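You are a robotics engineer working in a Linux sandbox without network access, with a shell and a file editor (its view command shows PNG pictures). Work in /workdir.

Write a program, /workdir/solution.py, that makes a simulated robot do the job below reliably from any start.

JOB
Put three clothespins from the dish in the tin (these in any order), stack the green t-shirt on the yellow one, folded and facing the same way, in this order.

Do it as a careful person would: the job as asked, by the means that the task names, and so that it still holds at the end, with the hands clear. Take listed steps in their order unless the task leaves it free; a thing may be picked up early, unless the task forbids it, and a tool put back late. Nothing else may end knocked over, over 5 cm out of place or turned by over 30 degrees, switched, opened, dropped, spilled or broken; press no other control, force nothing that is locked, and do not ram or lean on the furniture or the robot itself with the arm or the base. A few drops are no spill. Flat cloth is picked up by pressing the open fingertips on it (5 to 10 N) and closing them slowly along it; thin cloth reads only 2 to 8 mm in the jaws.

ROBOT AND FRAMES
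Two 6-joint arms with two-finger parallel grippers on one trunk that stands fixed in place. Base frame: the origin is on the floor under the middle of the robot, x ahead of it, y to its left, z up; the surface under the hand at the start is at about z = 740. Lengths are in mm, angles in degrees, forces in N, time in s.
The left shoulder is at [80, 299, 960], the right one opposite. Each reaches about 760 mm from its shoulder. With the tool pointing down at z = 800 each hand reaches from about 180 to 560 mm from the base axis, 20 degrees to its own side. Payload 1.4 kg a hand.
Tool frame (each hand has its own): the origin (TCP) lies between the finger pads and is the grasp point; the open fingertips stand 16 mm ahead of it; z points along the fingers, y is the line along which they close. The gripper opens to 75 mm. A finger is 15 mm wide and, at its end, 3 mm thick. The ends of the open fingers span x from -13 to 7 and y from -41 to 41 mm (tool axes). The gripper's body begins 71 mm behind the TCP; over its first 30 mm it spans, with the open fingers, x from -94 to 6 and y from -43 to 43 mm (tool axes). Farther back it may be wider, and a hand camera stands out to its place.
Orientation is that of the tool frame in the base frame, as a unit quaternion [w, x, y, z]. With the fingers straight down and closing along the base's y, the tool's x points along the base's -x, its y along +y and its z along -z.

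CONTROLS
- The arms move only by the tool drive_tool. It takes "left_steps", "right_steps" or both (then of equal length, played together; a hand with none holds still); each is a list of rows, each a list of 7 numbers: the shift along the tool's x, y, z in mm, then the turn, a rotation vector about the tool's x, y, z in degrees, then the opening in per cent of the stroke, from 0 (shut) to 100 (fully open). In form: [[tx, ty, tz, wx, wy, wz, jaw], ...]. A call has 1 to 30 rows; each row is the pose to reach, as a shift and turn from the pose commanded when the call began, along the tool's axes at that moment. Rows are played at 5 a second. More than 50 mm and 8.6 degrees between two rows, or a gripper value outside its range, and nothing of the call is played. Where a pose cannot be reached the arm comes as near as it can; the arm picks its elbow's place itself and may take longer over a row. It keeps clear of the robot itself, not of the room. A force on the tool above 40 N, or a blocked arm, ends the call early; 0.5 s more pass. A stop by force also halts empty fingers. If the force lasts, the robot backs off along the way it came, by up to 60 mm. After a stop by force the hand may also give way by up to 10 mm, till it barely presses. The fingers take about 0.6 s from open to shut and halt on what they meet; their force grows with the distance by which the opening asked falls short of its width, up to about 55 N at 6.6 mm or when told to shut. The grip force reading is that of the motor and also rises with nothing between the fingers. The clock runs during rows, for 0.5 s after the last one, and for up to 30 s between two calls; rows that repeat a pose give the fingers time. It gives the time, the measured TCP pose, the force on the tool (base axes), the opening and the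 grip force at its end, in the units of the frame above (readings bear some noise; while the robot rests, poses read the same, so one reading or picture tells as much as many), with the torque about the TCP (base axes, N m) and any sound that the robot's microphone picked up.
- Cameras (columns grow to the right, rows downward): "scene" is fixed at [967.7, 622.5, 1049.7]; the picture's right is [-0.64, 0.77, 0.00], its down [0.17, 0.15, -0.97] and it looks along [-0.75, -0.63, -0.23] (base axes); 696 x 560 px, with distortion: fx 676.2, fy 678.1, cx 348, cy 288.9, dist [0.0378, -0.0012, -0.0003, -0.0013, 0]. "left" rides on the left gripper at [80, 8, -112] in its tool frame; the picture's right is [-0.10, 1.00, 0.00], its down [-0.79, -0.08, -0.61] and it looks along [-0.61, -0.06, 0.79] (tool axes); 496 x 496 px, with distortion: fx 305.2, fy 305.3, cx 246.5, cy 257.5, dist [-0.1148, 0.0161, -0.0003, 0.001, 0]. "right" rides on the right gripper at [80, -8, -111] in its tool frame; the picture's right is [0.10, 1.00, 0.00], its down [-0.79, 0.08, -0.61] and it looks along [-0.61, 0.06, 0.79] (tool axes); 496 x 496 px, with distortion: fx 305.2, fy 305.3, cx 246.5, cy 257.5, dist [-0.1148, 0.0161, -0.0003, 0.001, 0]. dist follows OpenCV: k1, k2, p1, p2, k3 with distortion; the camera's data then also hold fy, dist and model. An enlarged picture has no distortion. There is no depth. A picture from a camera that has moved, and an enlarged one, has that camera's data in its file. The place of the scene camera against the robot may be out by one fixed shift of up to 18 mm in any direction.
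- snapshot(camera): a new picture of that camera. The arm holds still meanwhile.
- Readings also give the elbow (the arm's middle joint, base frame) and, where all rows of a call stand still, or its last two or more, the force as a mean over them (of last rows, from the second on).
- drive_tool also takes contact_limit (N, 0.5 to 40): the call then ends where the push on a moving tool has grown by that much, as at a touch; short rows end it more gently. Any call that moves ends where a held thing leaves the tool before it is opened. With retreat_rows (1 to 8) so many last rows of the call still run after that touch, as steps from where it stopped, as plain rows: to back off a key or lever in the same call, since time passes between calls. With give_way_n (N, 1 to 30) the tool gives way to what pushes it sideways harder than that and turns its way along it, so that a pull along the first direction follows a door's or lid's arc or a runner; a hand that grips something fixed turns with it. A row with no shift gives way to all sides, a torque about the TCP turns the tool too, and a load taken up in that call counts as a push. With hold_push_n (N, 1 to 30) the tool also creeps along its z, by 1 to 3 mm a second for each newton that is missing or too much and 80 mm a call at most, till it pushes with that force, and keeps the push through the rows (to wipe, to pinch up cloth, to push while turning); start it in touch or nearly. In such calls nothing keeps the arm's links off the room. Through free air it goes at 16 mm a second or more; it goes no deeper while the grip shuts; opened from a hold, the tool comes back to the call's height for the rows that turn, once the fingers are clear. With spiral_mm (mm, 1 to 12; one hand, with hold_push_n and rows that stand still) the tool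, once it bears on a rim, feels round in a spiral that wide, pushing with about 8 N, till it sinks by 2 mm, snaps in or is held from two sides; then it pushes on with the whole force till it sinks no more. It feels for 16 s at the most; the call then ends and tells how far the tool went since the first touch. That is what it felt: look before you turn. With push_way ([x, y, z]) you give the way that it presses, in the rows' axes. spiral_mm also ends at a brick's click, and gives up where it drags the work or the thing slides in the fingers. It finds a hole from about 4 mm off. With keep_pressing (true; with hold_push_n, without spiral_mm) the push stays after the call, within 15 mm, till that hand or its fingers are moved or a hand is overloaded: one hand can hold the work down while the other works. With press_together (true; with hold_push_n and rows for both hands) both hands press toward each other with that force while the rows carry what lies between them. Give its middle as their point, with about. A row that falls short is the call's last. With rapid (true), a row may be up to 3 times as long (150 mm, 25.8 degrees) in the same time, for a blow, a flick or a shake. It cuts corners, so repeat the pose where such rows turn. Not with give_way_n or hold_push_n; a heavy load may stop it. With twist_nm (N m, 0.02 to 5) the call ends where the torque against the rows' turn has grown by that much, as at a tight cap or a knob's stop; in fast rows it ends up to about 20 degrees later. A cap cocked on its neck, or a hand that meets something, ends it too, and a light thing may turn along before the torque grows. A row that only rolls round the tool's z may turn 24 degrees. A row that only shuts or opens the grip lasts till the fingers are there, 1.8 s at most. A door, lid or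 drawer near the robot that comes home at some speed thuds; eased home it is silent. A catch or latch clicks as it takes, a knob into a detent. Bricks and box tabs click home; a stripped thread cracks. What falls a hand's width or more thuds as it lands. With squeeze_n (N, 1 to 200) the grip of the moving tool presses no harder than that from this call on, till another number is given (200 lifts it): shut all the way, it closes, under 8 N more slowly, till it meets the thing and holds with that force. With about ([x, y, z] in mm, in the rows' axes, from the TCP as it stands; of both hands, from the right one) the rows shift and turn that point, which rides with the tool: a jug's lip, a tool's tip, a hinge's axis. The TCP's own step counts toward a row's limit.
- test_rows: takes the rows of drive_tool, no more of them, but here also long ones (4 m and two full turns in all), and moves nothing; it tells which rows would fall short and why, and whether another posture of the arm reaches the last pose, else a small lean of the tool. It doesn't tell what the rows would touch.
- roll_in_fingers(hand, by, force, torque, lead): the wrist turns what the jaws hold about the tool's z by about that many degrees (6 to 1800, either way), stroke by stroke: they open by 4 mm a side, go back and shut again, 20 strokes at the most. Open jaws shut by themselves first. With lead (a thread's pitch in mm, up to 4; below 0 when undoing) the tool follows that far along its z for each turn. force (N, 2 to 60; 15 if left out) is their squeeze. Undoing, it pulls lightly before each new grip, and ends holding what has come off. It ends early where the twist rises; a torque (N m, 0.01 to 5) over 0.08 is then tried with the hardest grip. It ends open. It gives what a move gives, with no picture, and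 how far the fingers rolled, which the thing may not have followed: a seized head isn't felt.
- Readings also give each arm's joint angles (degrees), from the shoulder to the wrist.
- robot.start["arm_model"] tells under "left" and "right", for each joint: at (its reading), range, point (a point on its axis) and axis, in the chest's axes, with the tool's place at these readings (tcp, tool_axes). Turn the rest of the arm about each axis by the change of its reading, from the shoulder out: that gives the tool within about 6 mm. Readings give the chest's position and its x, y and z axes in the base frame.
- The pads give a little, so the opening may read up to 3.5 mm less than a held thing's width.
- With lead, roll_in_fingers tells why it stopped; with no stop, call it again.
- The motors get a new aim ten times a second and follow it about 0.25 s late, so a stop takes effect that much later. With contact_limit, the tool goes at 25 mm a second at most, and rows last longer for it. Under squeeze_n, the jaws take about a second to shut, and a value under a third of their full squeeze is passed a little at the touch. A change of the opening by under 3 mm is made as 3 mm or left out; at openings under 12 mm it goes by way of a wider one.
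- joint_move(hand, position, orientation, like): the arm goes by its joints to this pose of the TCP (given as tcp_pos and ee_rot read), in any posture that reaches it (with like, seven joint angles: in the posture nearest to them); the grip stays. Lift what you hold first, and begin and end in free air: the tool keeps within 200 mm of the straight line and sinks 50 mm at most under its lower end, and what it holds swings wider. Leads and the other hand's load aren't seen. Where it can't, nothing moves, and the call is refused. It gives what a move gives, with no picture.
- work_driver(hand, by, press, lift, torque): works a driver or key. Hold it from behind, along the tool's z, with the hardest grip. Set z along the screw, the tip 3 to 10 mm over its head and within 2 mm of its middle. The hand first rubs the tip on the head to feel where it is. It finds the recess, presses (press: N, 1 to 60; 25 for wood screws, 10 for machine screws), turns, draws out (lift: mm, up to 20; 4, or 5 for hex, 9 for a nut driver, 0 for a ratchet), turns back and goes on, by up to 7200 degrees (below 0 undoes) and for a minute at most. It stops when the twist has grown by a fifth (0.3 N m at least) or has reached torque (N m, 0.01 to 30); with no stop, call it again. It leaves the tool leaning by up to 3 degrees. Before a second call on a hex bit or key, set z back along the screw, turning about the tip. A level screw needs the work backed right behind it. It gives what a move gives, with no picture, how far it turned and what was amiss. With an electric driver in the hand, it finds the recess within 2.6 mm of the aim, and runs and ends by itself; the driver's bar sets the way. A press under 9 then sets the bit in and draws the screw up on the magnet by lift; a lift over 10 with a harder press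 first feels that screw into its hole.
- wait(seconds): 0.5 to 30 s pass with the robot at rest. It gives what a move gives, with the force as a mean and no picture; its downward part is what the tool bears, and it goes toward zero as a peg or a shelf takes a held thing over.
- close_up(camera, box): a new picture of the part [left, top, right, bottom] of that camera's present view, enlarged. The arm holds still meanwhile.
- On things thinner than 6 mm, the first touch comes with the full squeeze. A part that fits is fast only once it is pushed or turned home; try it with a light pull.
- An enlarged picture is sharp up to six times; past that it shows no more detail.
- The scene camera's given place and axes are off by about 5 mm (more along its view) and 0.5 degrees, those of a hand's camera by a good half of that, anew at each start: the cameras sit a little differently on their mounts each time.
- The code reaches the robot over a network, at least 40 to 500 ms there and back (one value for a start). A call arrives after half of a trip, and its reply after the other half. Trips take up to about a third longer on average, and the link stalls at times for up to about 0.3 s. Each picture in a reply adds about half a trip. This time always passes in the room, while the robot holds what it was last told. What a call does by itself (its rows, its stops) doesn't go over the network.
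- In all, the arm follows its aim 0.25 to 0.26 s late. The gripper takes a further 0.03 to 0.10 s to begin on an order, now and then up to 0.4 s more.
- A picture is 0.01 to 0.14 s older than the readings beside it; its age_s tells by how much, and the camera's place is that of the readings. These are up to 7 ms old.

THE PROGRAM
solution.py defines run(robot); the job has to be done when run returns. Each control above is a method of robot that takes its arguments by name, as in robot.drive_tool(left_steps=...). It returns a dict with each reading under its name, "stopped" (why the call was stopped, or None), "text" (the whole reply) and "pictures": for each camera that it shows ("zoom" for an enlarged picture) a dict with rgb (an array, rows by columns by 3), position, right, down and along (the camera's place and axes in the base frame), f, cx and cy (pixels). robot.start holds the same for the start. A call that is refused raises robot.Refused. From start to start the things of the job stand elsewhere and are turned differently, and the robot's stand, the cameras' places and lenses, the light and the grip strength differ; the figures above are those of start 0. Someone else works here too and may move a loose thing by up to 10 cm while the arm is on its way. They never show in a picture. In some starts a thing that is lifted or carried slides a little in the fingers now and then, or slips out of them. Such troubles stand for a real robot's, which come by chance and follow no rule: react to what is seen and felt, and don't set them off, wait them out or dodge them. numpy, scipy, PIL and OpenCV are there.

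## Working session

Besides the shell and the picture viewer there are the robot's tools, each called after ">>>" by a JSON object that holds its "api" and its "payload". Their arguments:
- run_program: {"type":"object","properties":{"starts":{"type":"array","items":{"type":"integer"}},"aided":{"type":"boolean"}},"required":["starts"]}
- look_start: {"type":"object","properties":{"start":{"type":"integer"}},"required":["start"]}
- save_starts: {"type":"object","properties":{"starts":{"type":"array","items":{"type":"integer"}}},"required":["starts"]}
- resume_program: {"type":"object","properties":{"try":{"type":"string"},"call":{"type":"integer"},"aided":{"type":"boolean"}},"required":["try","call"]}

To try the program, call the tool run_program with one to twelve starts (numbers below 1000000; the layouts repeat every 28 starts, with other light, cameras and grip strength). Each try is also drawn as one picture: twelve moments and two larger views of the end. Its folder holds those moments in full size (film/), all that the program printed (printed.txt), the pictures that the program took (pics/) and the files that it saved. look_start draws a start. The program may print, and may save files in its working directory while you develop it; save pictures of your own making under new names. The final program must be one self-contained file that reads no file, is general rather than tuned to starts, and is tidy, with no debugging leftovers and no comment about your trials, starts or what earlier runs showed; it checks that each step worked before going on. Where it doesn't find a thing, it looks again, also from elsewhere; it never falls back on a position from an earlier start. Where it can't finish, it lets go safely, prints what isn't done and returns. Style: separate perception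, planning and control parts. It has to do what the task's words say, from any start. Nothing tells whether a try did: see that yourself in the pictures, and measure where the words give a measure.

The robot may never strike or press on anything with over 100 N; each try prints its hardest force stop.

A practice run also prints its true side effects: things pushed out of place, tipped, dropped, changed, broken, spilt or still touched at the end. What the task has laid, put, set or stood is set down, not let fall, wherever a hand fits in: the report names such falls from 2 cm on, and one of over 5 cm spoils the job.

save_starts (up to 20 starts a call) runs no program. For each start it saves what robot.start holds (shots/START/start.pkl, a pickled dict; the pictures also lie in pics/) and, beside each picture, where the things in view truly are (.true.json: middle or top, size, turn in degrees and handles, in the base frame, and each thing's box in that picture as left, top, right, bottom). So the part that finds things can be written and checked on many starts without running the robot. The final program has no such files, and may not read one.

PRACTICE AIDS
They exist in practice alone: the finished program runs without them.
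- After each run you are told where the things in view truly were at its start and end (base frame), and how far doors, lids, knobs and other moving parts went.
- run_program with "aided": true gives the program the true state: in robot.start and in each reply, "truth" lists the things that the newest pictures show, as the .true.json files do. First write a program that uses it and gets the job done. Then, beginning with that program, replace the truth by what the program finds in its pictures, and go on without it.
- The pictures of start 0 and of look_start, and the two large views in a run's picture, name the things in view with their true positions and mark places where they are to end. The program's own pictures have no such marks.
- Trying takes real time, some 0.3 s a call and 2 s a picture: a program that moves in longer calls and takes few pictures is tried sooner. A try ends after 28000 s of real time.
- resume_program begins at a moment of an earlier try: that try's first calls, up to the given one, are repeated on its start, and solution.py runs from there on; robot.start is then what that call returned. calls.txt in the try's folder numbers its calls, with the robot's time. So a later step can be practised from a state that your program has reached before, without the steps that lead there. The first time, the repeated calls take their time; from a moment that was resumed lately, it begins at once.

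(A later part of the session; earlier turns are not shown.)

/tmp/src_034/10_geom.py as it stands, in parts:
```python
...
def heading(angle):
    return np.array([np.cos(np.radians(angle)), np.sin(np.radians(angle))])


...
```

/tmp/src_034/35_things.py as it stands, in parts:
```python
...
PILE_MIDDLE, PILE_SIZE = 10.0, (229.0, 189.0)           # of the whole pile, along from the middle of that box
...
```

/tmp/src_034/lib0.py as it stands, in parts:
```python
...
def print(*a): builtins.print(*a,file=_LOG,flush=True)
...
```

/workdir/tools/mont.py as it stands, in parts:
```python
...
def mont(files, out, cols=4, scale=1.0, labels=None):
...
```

View /workdir/v/e1.png

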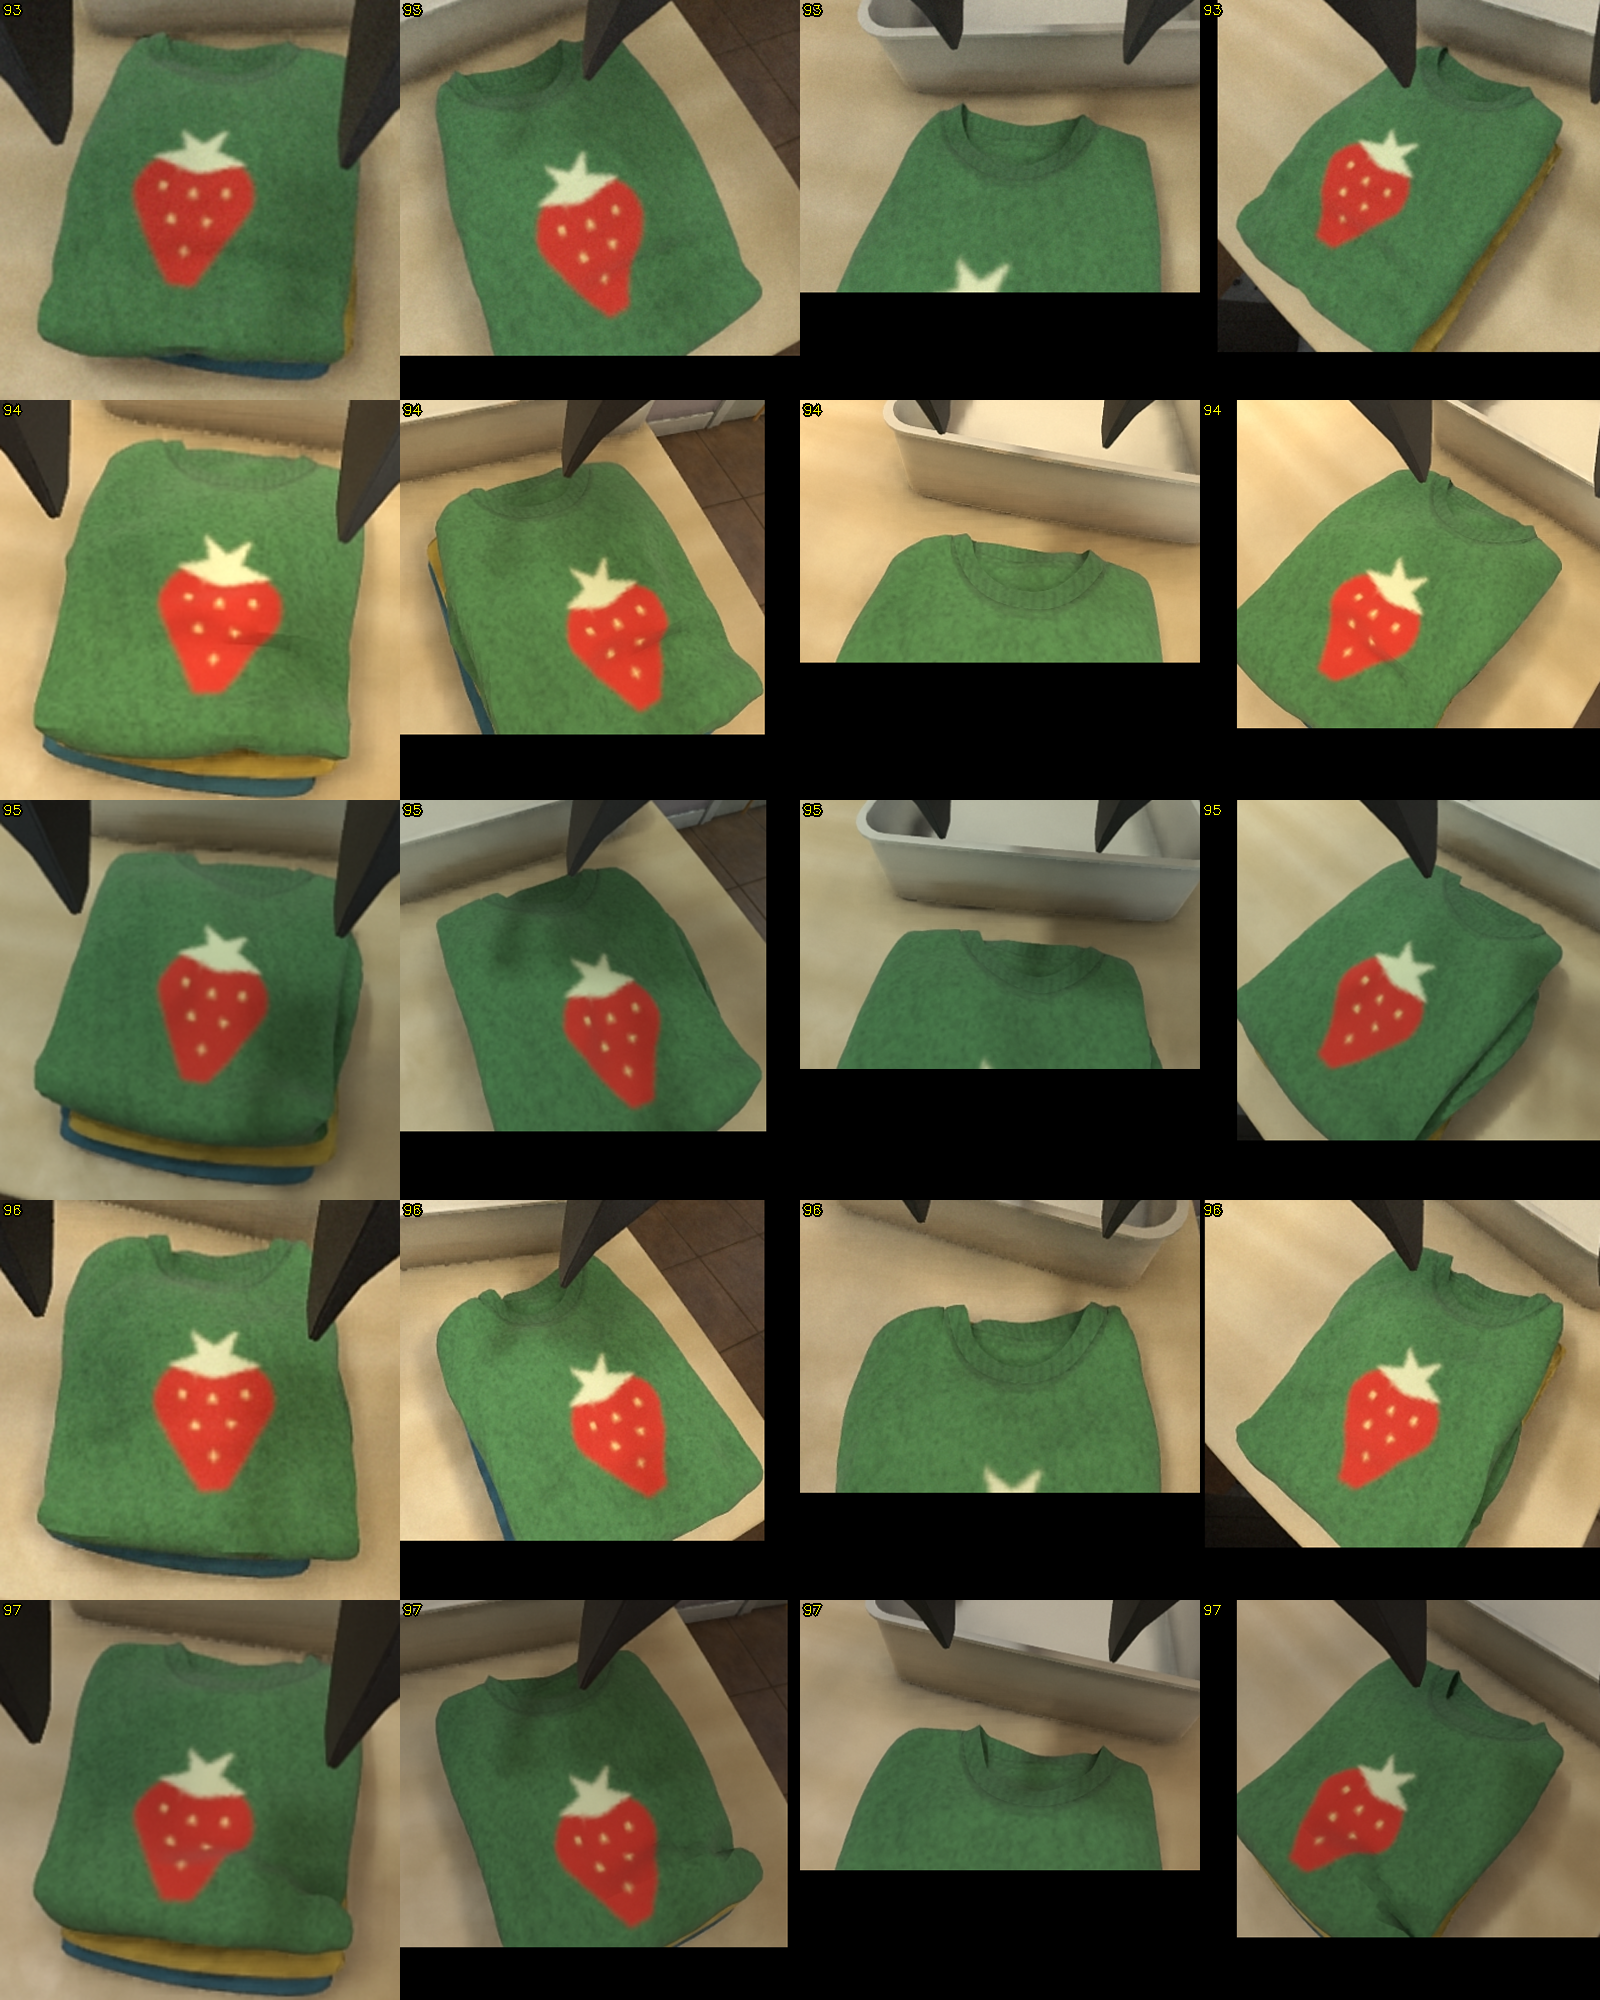

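View /workdir/v/e2.png

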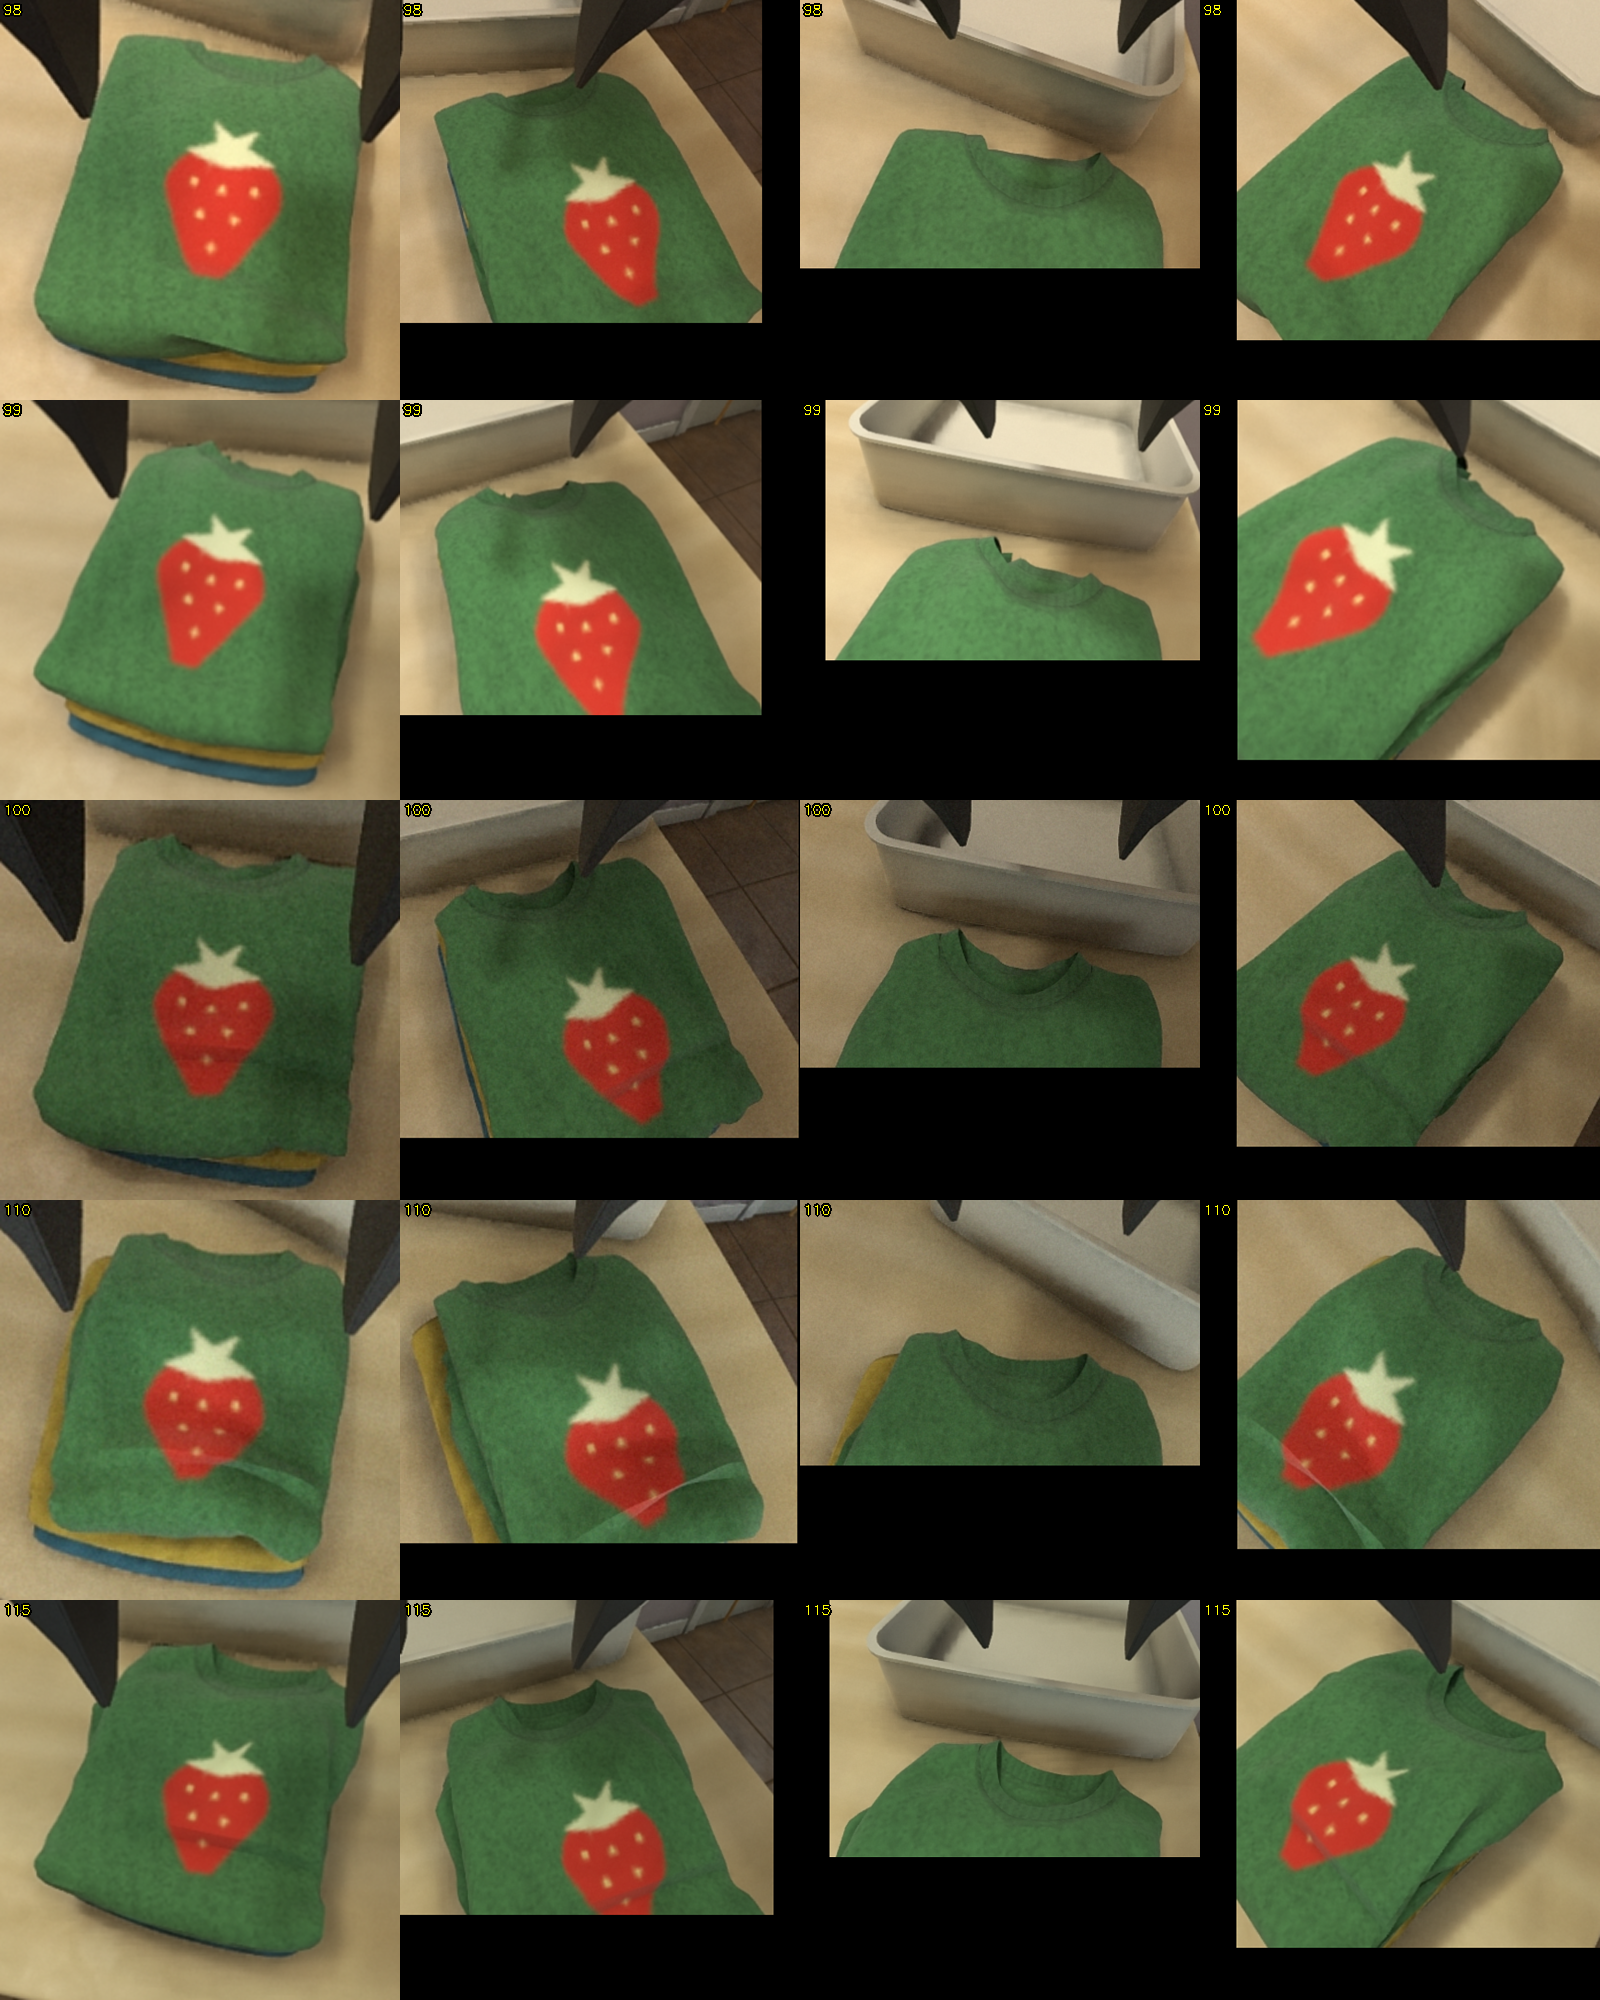

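View /workdir/v/m_tin.png

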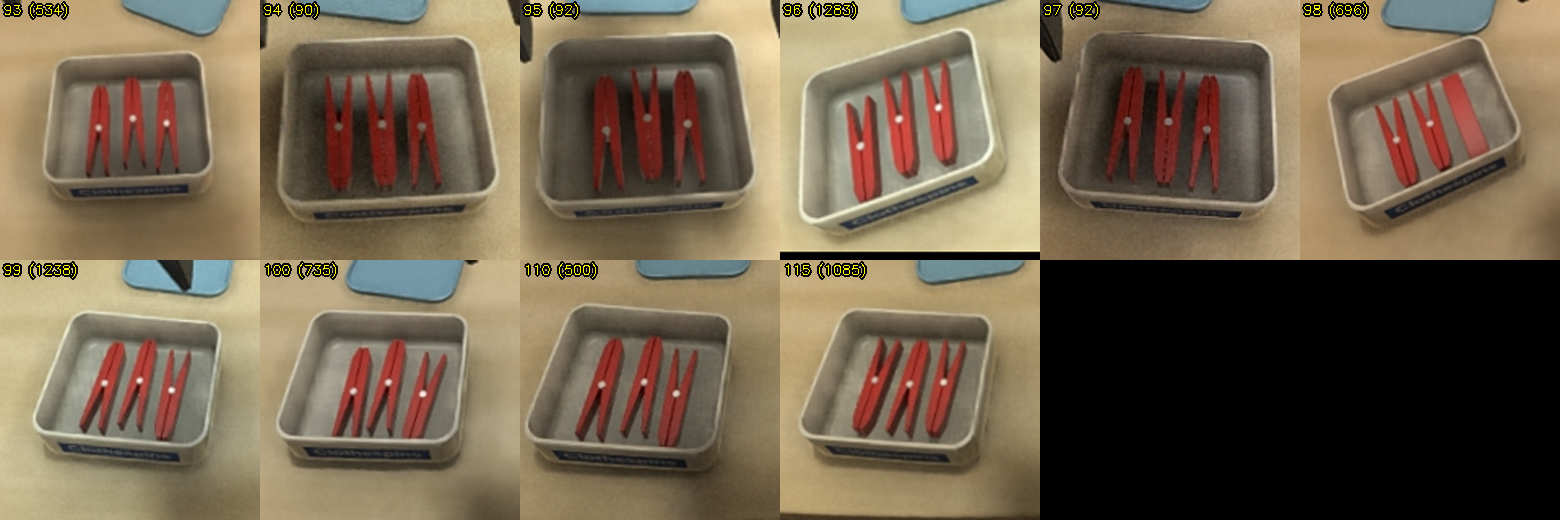

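View /workdir/v/m_top.png

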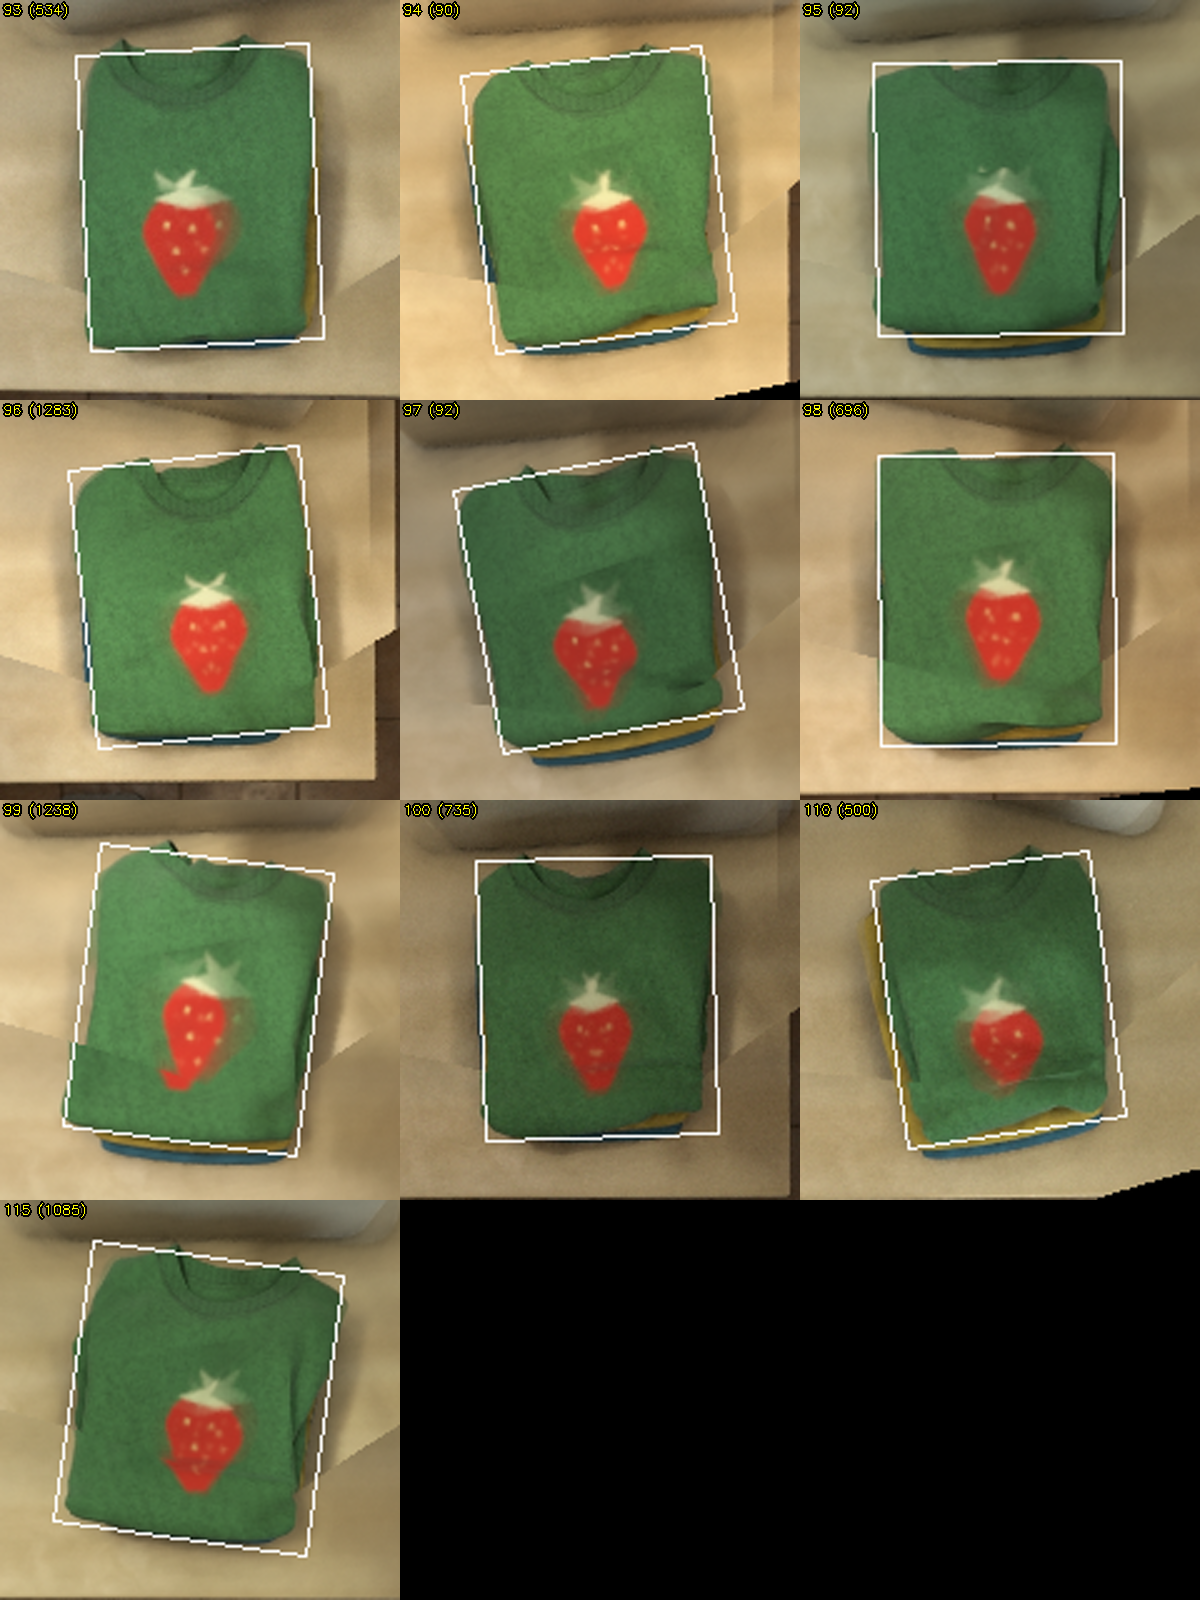

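```bash
cd /workdir; grep -n -i "reach\|stopp\|block" runs/034_start115/calls.txt | cut -c1-260 | head -20; head -3 runs/034_start115/calls.txt | cut -c1-300; grep -n "def recover" -A32 src/55_skills.py; grep -n "def set_down" -A16 src/55_skills.py
cat > /tmp/edge.py <<'EOF'
import sys; __name__='x'; exec(open('tools/measure.py').read())
T={93:((417,-289),(433,-295),1),94:((438,-314),(444,-311),9),95:((426,-266),(429,-270),5),96:((361,-270),(376,-269),1),97:((441,-403),(446,-403),8),98:((427,-396),(433,-393),0),99:((440,-484),(440,-487),-3),100:((432,-456),(445,-452),1),110:((431,-479),(436,-468),10),115:((429,-384),(446,-388),-6)}
M={93:(236,187),94:(223,194),95:(218,197),96:(225,185),97:(215,195),98:(232,188),99:(230,187),100:(223,187),110:(215,176),115:(226,202)}
for s,(g,p,yaw) in T.items():
    d=np.subtract(g,p); loc=np.array([d@heading(yaw),d@heading(yaw+90)]); print(s,loc.round(),np.subtract(M[s],PILE_SIZE))
EOF
python3 /tmp/edge.py
```

```text
1 0.3 s snapshot
2 0.8 s snapshot
3 3.1 s drive_tool
282:    def recover(self):
283-        """Frees the hands after a trouble; where setting down fails too, each hand opens and rises by itself."""
284-        for _ in range(2):
285-            try:
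286-                return self.put_down()
287-            except self.troubles as trouble:
288-                print(f"Could not set down: {trouble}.")
289-        for hand in HANDS:
290-            try:
291-                self.arms.move({hand: [self.arms.step(hand, UP * 3, 50), self.aside(hand)]}, speed=120)
292-            except self.troubles as trouble:
293-                print(f"The {hand} hand is not clear: {trouble}.")
294-
295-    def put_down(self):
296-        """Sets down whatever the hands hold, in the lane, and lifts them."""
297-        arms, holders = self.arms, self.holders()
298-        for hand in set(HANDS) - set(holders):
299-            arms.move({hand: [arms.step(hand, UP * 3, 40), arms.step(hand, UP * max(960 - arms.aim[hand].point[2], 6), 40)]})
300-        if not holders:
301-            return
302-        self.make_room(holders)
303-        if any(arms.aim[hand].point[2] > TABLE_Z + 50 for hand in holders):
304-            middle = np.array([470.0, self.scene.lane_middle()])
305-            high = max(1000.0, *(arms.aim[hand].point[2] for hand in holders))
306-            stations = [self.abreast(middle, z, 200 * (len(holders) - 1), lean) for z, lean in ((high, 50), (TABLE_Z + 80, 10))]
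307-            arms.move({hand: [station[hand] for station in stations] for hand in holders}, speed=180)
308-        self.let_go({hand: (-10, 0) for hand in holders}, 50.0)
309-
310-
78:    def set_down(self, pairs, speed):
79-        """Carries the cloth down with both hands; to meet something just short of the end is no trouble."""
80-        try:
81-            self.carry_both(pairs, speed=speed)
82-        except Failure:
83-            if any(np.linalg.norm(self.arms.point(hand) - step.point) > 25 for hand, step in pairs[-1].items()):
84-                raise
85-
86-    def shut(self, routes):
87-        """Plays closing rows; cloth that gives way in the jaws may stop them, and then they are finished."""
88-        try:
89-            self.arms.move(routes)
90-        except Failure:
91-            self.arms.move({hand: [self.arms.step(hand, UP * dz, 0.0) for dz in (-3, 0, -3, 0)] for hand in routes})
92-
93-    # Cloth on the table
94-
93 [-16.   6.] [ 7. -2.]
94 [-6. -2.] [-6.  5.]
95 [-3.  4.] [-11.   8.]
96 [-15.  -1.] [-4. -4.]
97 [-5.  1.] [-14.   6.]
98 [-6. -3.] [ 3. -1.]
99 [-0.  3.] [ 1. -2.]
100 [-13.  -4.] [-6. -2.]
110 [ -7. -10.] [-14. -13.]
115 [-17.   2.] [-3. 13.]
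```

```bash
cd /workdir; python3 - <<'EOF'
import re,glob,os,json,numpy as np
L=[l.split() for l in open('runs/034_start115/calls.txt')]
print(len(L), set(l[3] for l in L if len(l)>3)); 
# long runs of drive calls with no snapshot, and long calls
prev=0
for l in L:
    t=float(l[1])
    if t-prev>11: print(l, round(t-prev,1))
    prev=t
EOF
ls runs/034_start115/film; cat runs/034_start115/printed.txt; sed -n 1,95p src/50_control.py
```

```text
1056 {'drive_tool', 'snapshot', 'wait'}
['18', '38.1', 's', 'drive_tool'] 18.2
00_0s.png
01_62s.png
02_118s.png
03_194s.png
04_304s.png
05_478s.png
06_732s.png
07_902s.png
08_1115s.png
09_1372s.png
10_1691s.png
11_2048s.png
Folding again: the green t-shirt is not square.
Folding again: the green t-shirt is creased.
Trying again: a move was stopped: left hand out of reach, approached as far as the arm can.
Could not set down: a move was stopped: right hand out of reach, approached as far as the arm can.
Could not set down: a move was stopped: right hand out of reach, approached as far as the arm can.
# ----------------------------------------------------------------------------
# Control
# ----------------------------------------------------------------------------

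STILL = 3   # rows of rest before a picture


class Arms:
    """Moves the hands along routes of steps and keeps the newest readings."""

    ROW_SHIFT, ROW_TURN, MOST_ROWS, ROWS_A_SECOND = 49.0, 8.4, 30, 5

    def __init__(self, robot):
        self.robot, self.readings = robot, robot.start
        self.aim = {hand: Step(*self.pose(hand), self.opening(hand)) for hand in HANDS}
        self.mount = {hand: self._camera_in_tool(hand, robot.start["pictures"][hand]) for hand in HANDS}
        self.swaying = set()    # hands that were seen to be slow in coming to rest
        self.stopped = set()    # hands whose aim is known only roughly since a stop

    def pose(self, hand):
        w, x, y, z = self.readings[hand + "_ee_rot"]
        return np.array(self.readings[hand + "_tcp_pos"], float), Rotation.from_quat([x, y, z, w]).as_matrix()

    def point(self, hand):
        return self.pose(hand)[0]

    def opening(self, hand):
        return float(self.readings[hand + "_grip_width"])

    def _camera_in_tool(self, hand, picture):
        point, axes = self.pose(hand)
        return (np.array(picture["position"], float) - point) @ axes

    def view(self, hand):
        """A picture of a hand's camera, taken when that arm has come to rest."""
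        if hand in self.swaying:
            self.readings = self.robot.wait(seconds=0.8)
        picture = self.robot.snapshot(camera=hand)["pictures"][hand]
        if hand not in self.swaying and np.linalg.norm(self._camera_in_tool(hand, picture) - self.mount[hand]) > 1.4:
            self.swaying.add(hand)
            return self.view(hand)
        if hand in self.stopped and self.aim[hand].opening > 0:
            self.stopped.remove(hand)
            self.aim[hand] = Step(*self.pose(hand), self.aim[hand].opening)
        return View(hand, picture, *self.pose(hand), self.readings[hand + "_joint angles"], self.opening(hand))

    def step(self, hand, shift=(0, 0, 0), opening=None):
        """The hand's present aim, shifted or with another opening."""
        aim = self.aim[hand]
        return Step(aim.point + shift, aim.axes, aim.opening if opening is None else opening)

    def move(self, routes, speed=240.0, rest=0, **options):
        """Follows a route of steps with each hand, in time with one another."""
        rows = [{hand: self.aim[hand] for hand in routes}]
        for leg in zip(*routes.values()):
            goals = {hand: self._settled(hand, step) for hand, step in zip(routes, leg)}
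            for row in self._between(rows[-1], goals, min(speed / self.ROWS_A_SECOND, self.ROW_SHIFT)):
                row = {hand: self._settled(hand, step) for hand, step in row.items()}
                rows += self._between(rows[-1], row, self.ROW_SHIFT)
        rows = rows[1:] + rows[-1:] * rest
        for first in range(0, len(rows), self.MOST_ROWS):
            self._play(rows[first:first + self.MOST_ROWS], options)

    @staticmethod
    def _settled(hand, step):
        return step._replace(axes=within_reach(hand, step.point, step.axes))

    def _between(self, starts, goals, stride):
        turns = {hand: tilt_and_roll(hand, starts[hand], goals[hand]) for hand in goals}
        count = int(np.ceil(max(max(np.linalg.norm(goals[hand].point - starts[hand].point) / stride,
                                    np.linalg.norm(turns[hand]) / self.ROW_TURN, 1.0) for hand in goals) - 1e-6))
        return [{hand: Step(start.point + share * (goals[hand].point - start.point),
                            start.axes @ twist(share * turns[hand] * [1, 1, 0]) @ turn("z", share * turns[hand][2]),
                            start.opening + share * (goals[hand].opening - start.opening))
                 for hand, start in starts.items()} for share in np.arange(1, count + 1) / count]

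    def _play(self, rows, options):
        steps = {}
        for hand in rows[0]:
            aim = self.aim[hand]
            steps[hand + "_steps"] = [
                [*((row[hand].point - aim.point) @ aim.axes).tolist(), *twist_between(aim.axes, row[hand].axes).tolist(),
                 float(np.clip(100 * row[hand].opening / STROKE, 0, 100))] for row in rows]
        self.readings = self.robot.drive_tool(**steps, **options)
        trouble = self.readings["stopped"] or next((key for key in self.readings if "out of reach" in key), None)
        if not trouble:
            self.aim.update(rows[-1])
            return
        for hand in HANDS:
            shut = self.aim[hand].opening == 0 and self.opening(hand) < 26
            self.aim[hand] = Step(*self.pose(hand), 0.0 if shut else self.opening(hand))
        self.stopped.update(HANDS)
        raise Failure(f"a move was stopped: {trouble}")
```

View /workdir/runs/034_start115/film.png

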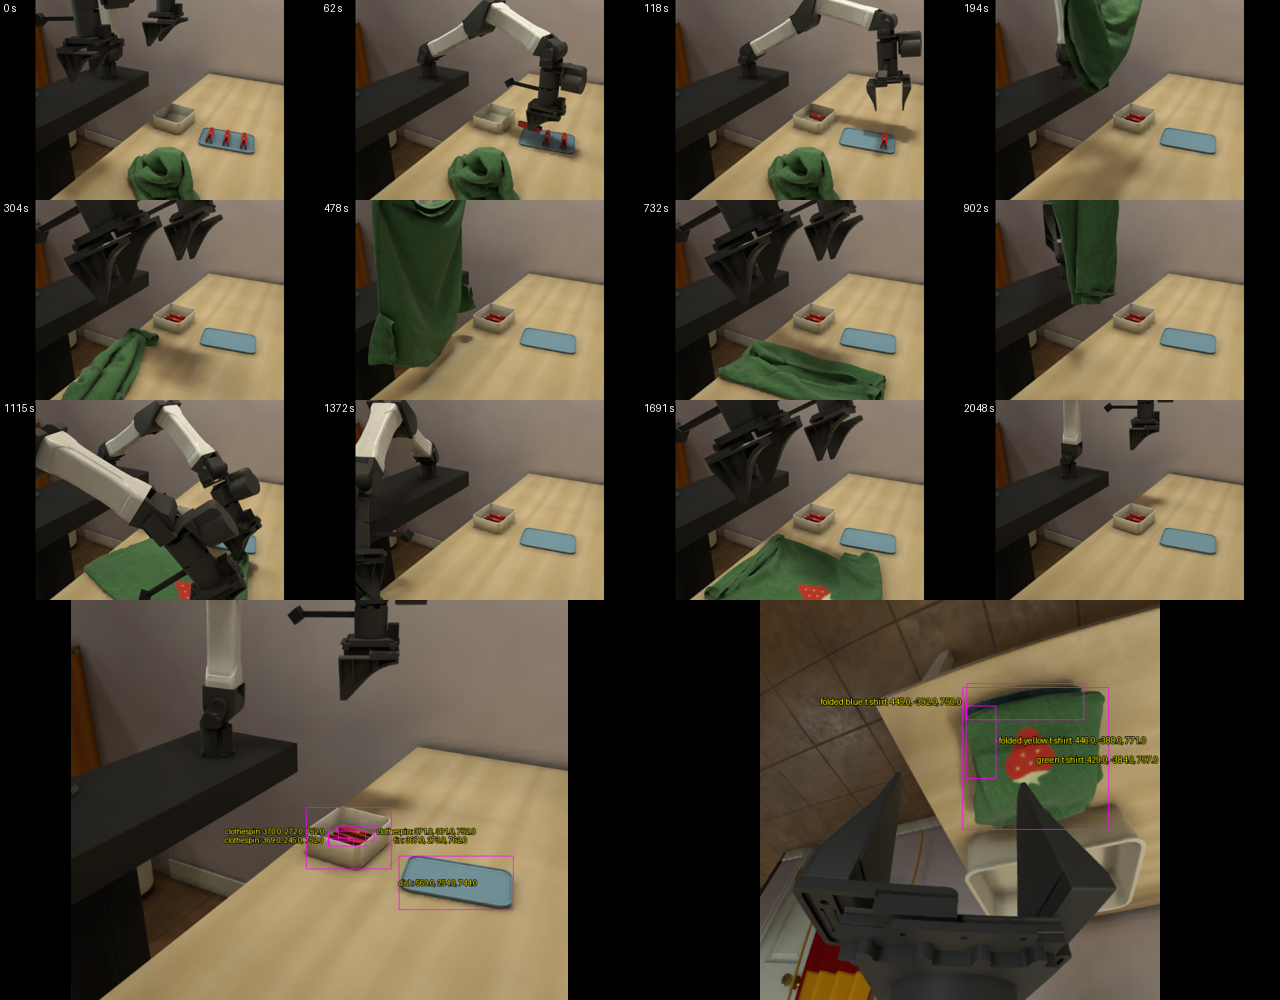

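```bash
cd /workdir; python3 - <<'EOF'
import re,glob,os,json,numpy as np,cv2,sys
sys.path.insert(0,'tools'); from mont import mont
R='runs/034_start115'
L=[l.split() for l in open(R+'/calls.txt')]
s='';prev=0
for l in L:
    t=float(l[1])
    if t>1380: s+=(f'{l[0]}:{t-prev:.1f} ' if l[3]=='drive_tool' else '* ' if l[3]=='snapshot' else '')
    prev=t
print(s[:2600])
F=sorted(glob.glob(R+'/pics/*.png'),key=lambda f:int(os.path.basename(f).split('_')[0]))
print([os.path.basename(f) for f in F[-6:]], len(F))
EOF
```

```text
697:3.4 * 699:2.5 * 701:2.5 * 703:2.4 * 705:3.8 706:3.8 707:2.0 708:3.7 * * 711:2.5 * * 714:3.5 * * 717:2.4 * * 720:4.7 721:2.7 * 723:2.1 724:2.0 725:5.0 726:3.9 * 728:2.8 * * 732:3.3 * 735:2.5 * 738:3.0 739:1.9 740:5.5 741:1.1 742:1.1 743:5.8 744:1.9 745:1.9 746:1.9 747:1.3 748:1.3 749:3.5 750:3.9 751:2.8 * * 755:2.6 * * 759:4.1 760:2.6 * 762:1.9 763:2.1 764:5.2 765:3.9 * 768:2.0 769:2.5 * 772:3.3 * 775:2.4 * 778:2.7 779:2.0 780:3.0 781:1.1 782:1.1 783:1.0 784:1.1 785:5.7 786:2.6 787:3.2 * * 791:2.4 * * 795:4.5 * * 799:1.9 800:2.1 801:2.5 802:2.1 803:1.1 804:1.1 805:1.2 806:1.1 807:1.3 808:5.4 809:2.8 810:3.1 * * 814:2.5 * * 818:4.4 * * 822:2.0 823:2.3 824:2.2 825:2.3 826:1.1 827:1.4 828:1.1 829:1.1 830:1.1 831:1.1 832:1.1 833:1.1 834:5.1 835:2.6 836:2.4 * * 840:2.4 * * 844:3.9 * * 848:2.2 849:2.1 850:2.5 851:2.2 852:1.2 853:1.0 854:1.2 855:1.1 856:1.1 857:6.1 858:2.5 859:2.2 * * 863:2.4 * * 867:4.2 * * 871:1.9 872:2.1 873:2.6 874:2.1 875:1.0 876:1.1 877:1.3 878:1.1 879:5.4 880:2.8 881:3.1 * * 885:2.5 * * 889:5.2 * * 893:2.1 894:2.1 895:2.7 896:2.1 897:1.0 898:1.1 899:1.1 900:1.1 901:1.3 902:5.1 903:2.6 904:2.4 * * 908:2.5 * * 912:3.7 * * 916:2.0 917:2.1 918:2.5 919:2.0 920:1.1 921:1.1 922:1.2 923:1.1 924:5.3 925:2.7 926:3.2 * * 930:2.4 * * 934:3.1 935:2.9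 * 938:1.8 939:2.1 940:2.3 941:2.7 942:2.9 943:4.1 * 945:1.9 946:2.2 947:2.3 948:2.7 949:3.2 * * 953:2.5 * * 957:3.3 958:2.8 * 961:1.9 962:2.1 963:2.4 964:2.5 965:2.7 966:3.1 * 968:1.9 969:2.0 970:2.3 971:2.5 972:3.0 * * 976:2.5 * * 980:4.2 * * 984:1.9 985:2.2 986:3.7 987:2.8 988:3.9 * * 992:2.4 * * 996:3.1 997:2.7 * 999:2.5 * 1001:2.5 * 1003:2.4 * 1005:6.4 1006:3.7 1007:1.9 1008:1.0 1009:3.9 * 1011:2.5 * 1013:2.5 * 1015:2.4 * 1017:4.5 * * 1021:2.5 * * 1025:5.0 * * 1029:1.8 1030:2.6 1031:3.3 1032:6.9 1033:1.6 1034:2.7 1035:3.9 1036:3.6 * 1038:2.5 * 1040:2.4 * 1042:2.5 * 1044:3.9 1045:4.1 1046:1.9 1047:1.1 1048:3.8 * 1050:2.6 * 1052:2.5 * 1054:2.5 * 1056:3.0 
['1108_right.png', '1110_right.png', '1116_right.png', '1118_right.png', '1120_right.png', '1122_right.png'] 349
```

```bash
cd /workdir; python3 - <<'EOF'
import re,glob,os,json,numpy as np,cv2,sys
sys.path.insert(0,'tools'); from mont import mont
R='runs/034_start115'
L=[l.split() for l in open(R+'/calls.txt')]
snaps=[int(l[0]) for l in L if l[3]=='snapshot']
F=[f for f in sorted(glob.glob(R+'/pics/*.png'),key=lambda f:int(os.path.basename(f).split('_')[0])) if not os.path.basename(f).startswith('000')]
print(len(snaps),len(F))
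sel=[(c,f) for c,f in zip(snaps,F) if 705<c<800]
mont([cv2.imread(f)[::-1,::-1] for c,f in sel],'v/r115.png',7,0.45,[f'{c} {f.split("_")[-1][0]}' for c,f in sel])
EOF
grep -n "def lay_away" -A18 src/55_skills.py; grep -n "def lay_toward" -A18 src/55_skills.py;  grep -n "def carry\b" -A22 src/55_skills.py
```

```text
346 346
272:    def lay_away(self, gap, bed):
273-        """Lowers a shirt that hangs by its hem past the table's near edge and draws it over that edge onto its bed."""
274-        along, ends = at_height(bed.axes()[0], 0), plan_hem_down(self.scene, bed, gap)
275-        pairs = [self.abreast(bed.place(ahead, 0), TABLE_Z + height, gap, lean, 0, yaw)
276-                 for ahead, height, lean, yaw in ((-12, 440, 45, 0), (-12, 330, 35, 0), (110, 270, 35, bed.yaw))]
277-        pairs += [{hand: shifted(end, UP * above - along * short) for hand, end in ends.items()}
278-                  for short, above in ((170, 153), (55, 38), (0, 0))]
279-        self.set_down(pairs, 200)
280-        self.let_go({hand: along[:2] * 7 for hand in HANDS})
281-
282-    def recover(self):
283-        """Frees the hands after a trouble; where setting down fails too, each hand opens and rises by itself."""
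284-        for _ in range(2):
285-            try:
286-                return self.put_down()
287-            except self.troubles as trouble:
288-                print(f"Could not set down: {trouble}.")
289-        for hand in HANDS:
290-            try:
260:    def lay_toward(self, gap, depth, near, far=None, roll=0.0):
261-        """Sets the hanging shirt's end down at a far spot of the lane and draws the hands toward the robot."""
262-        right, left = np.add(self.scene.lane(), (40, -55))
263-        narrow = min(gap, left - right)
264-        y = np.clip(0 if far is None else far[1], right + narrow / 2, left - narrow / 2)
265-        far_x, far_y = (near + depth + 20, y) if far is None else far
266-        stations = [(far_x + 30, depth + 100, 80, 0), (far_x + 25, depth + 45, 75, 0), (far_x, depth, 70, 0),
267-                    (near + 110, 145, 30, 0.35), (near + 30, 75, 10, 0.9), (near, 32, 0, 1)]
268-        self.set_down([self.abreast(np.array([x, far_y + (y - far_y) * done]), TABLE_Z + height, gap + (narrow - gap) * done,
269-                                    lean, roll * (1 - done / 2)) for x, height, lean, done in stations], 200)
270-        self.let_go({hand: (-10, 0) for hand in HANDS}, 36.0)
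271-
272-    def lay_away(self, gap, bed):
273-        """Lowers a shirt that hangs by its hem past the table's near edge and draws it over that edge onto its bed."""
274-        along, ends = at_height(bed.axes()[0], 0), plan_hem_down(self.scene, bed, gap)
275-        pairs = [self.abreast(bed.place(ahead, 0), TABLE_Z + height, gap, lean, 0, yaw)
276-                 for ahead, height, lean, yaw in ((-12, 440, 45, 0), (-12, 330, 35, 0), (110, 270, 35, bed.yaw))]
277-        pairs += [{hand: shifted(end, UP * above - along * short) for hand, end in ends.items()}
278-                  for short, above in ((170, 153), (55, 38), (0, 0))]
68:    def carry(self, routes, **options):
69-        """Moves, and makes sure that nothing has slipped out of a hand."""
70-        before = self.holders()
71-        self.arms.move(routes, **options)
72-        if set(before) - set(self.holders()):
73-            raise Failure("the t-shirt slipped out of a hand")
74-
75-    def carry_both(self, pairs, **options):
76-        self.carry({hand: [pair[hand] for pair in pairs] for hand in HANDS}, **options)
77-
78-    def set_down(self, pairs, speed):
79-        """Carries the cloth down with both hands; to meet something just short of the end is no trouble."""
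80-        try:
81-            self.carry_both(pairs, speed=speed)
82-        except Failure:
83-            if any(np.linalg.norm(self.arms.point(hand) - step.point) > 25 for hand, step in pairs[-1].items()):
84-                raise
85-
86-    def shut(self, routes):
87-        """Plays closing rows; cloth that gives way in the jaws may stop them, and then they are finished."""
88-        try:
89-            self.arms.move(routes)
90-        except Failure:
```

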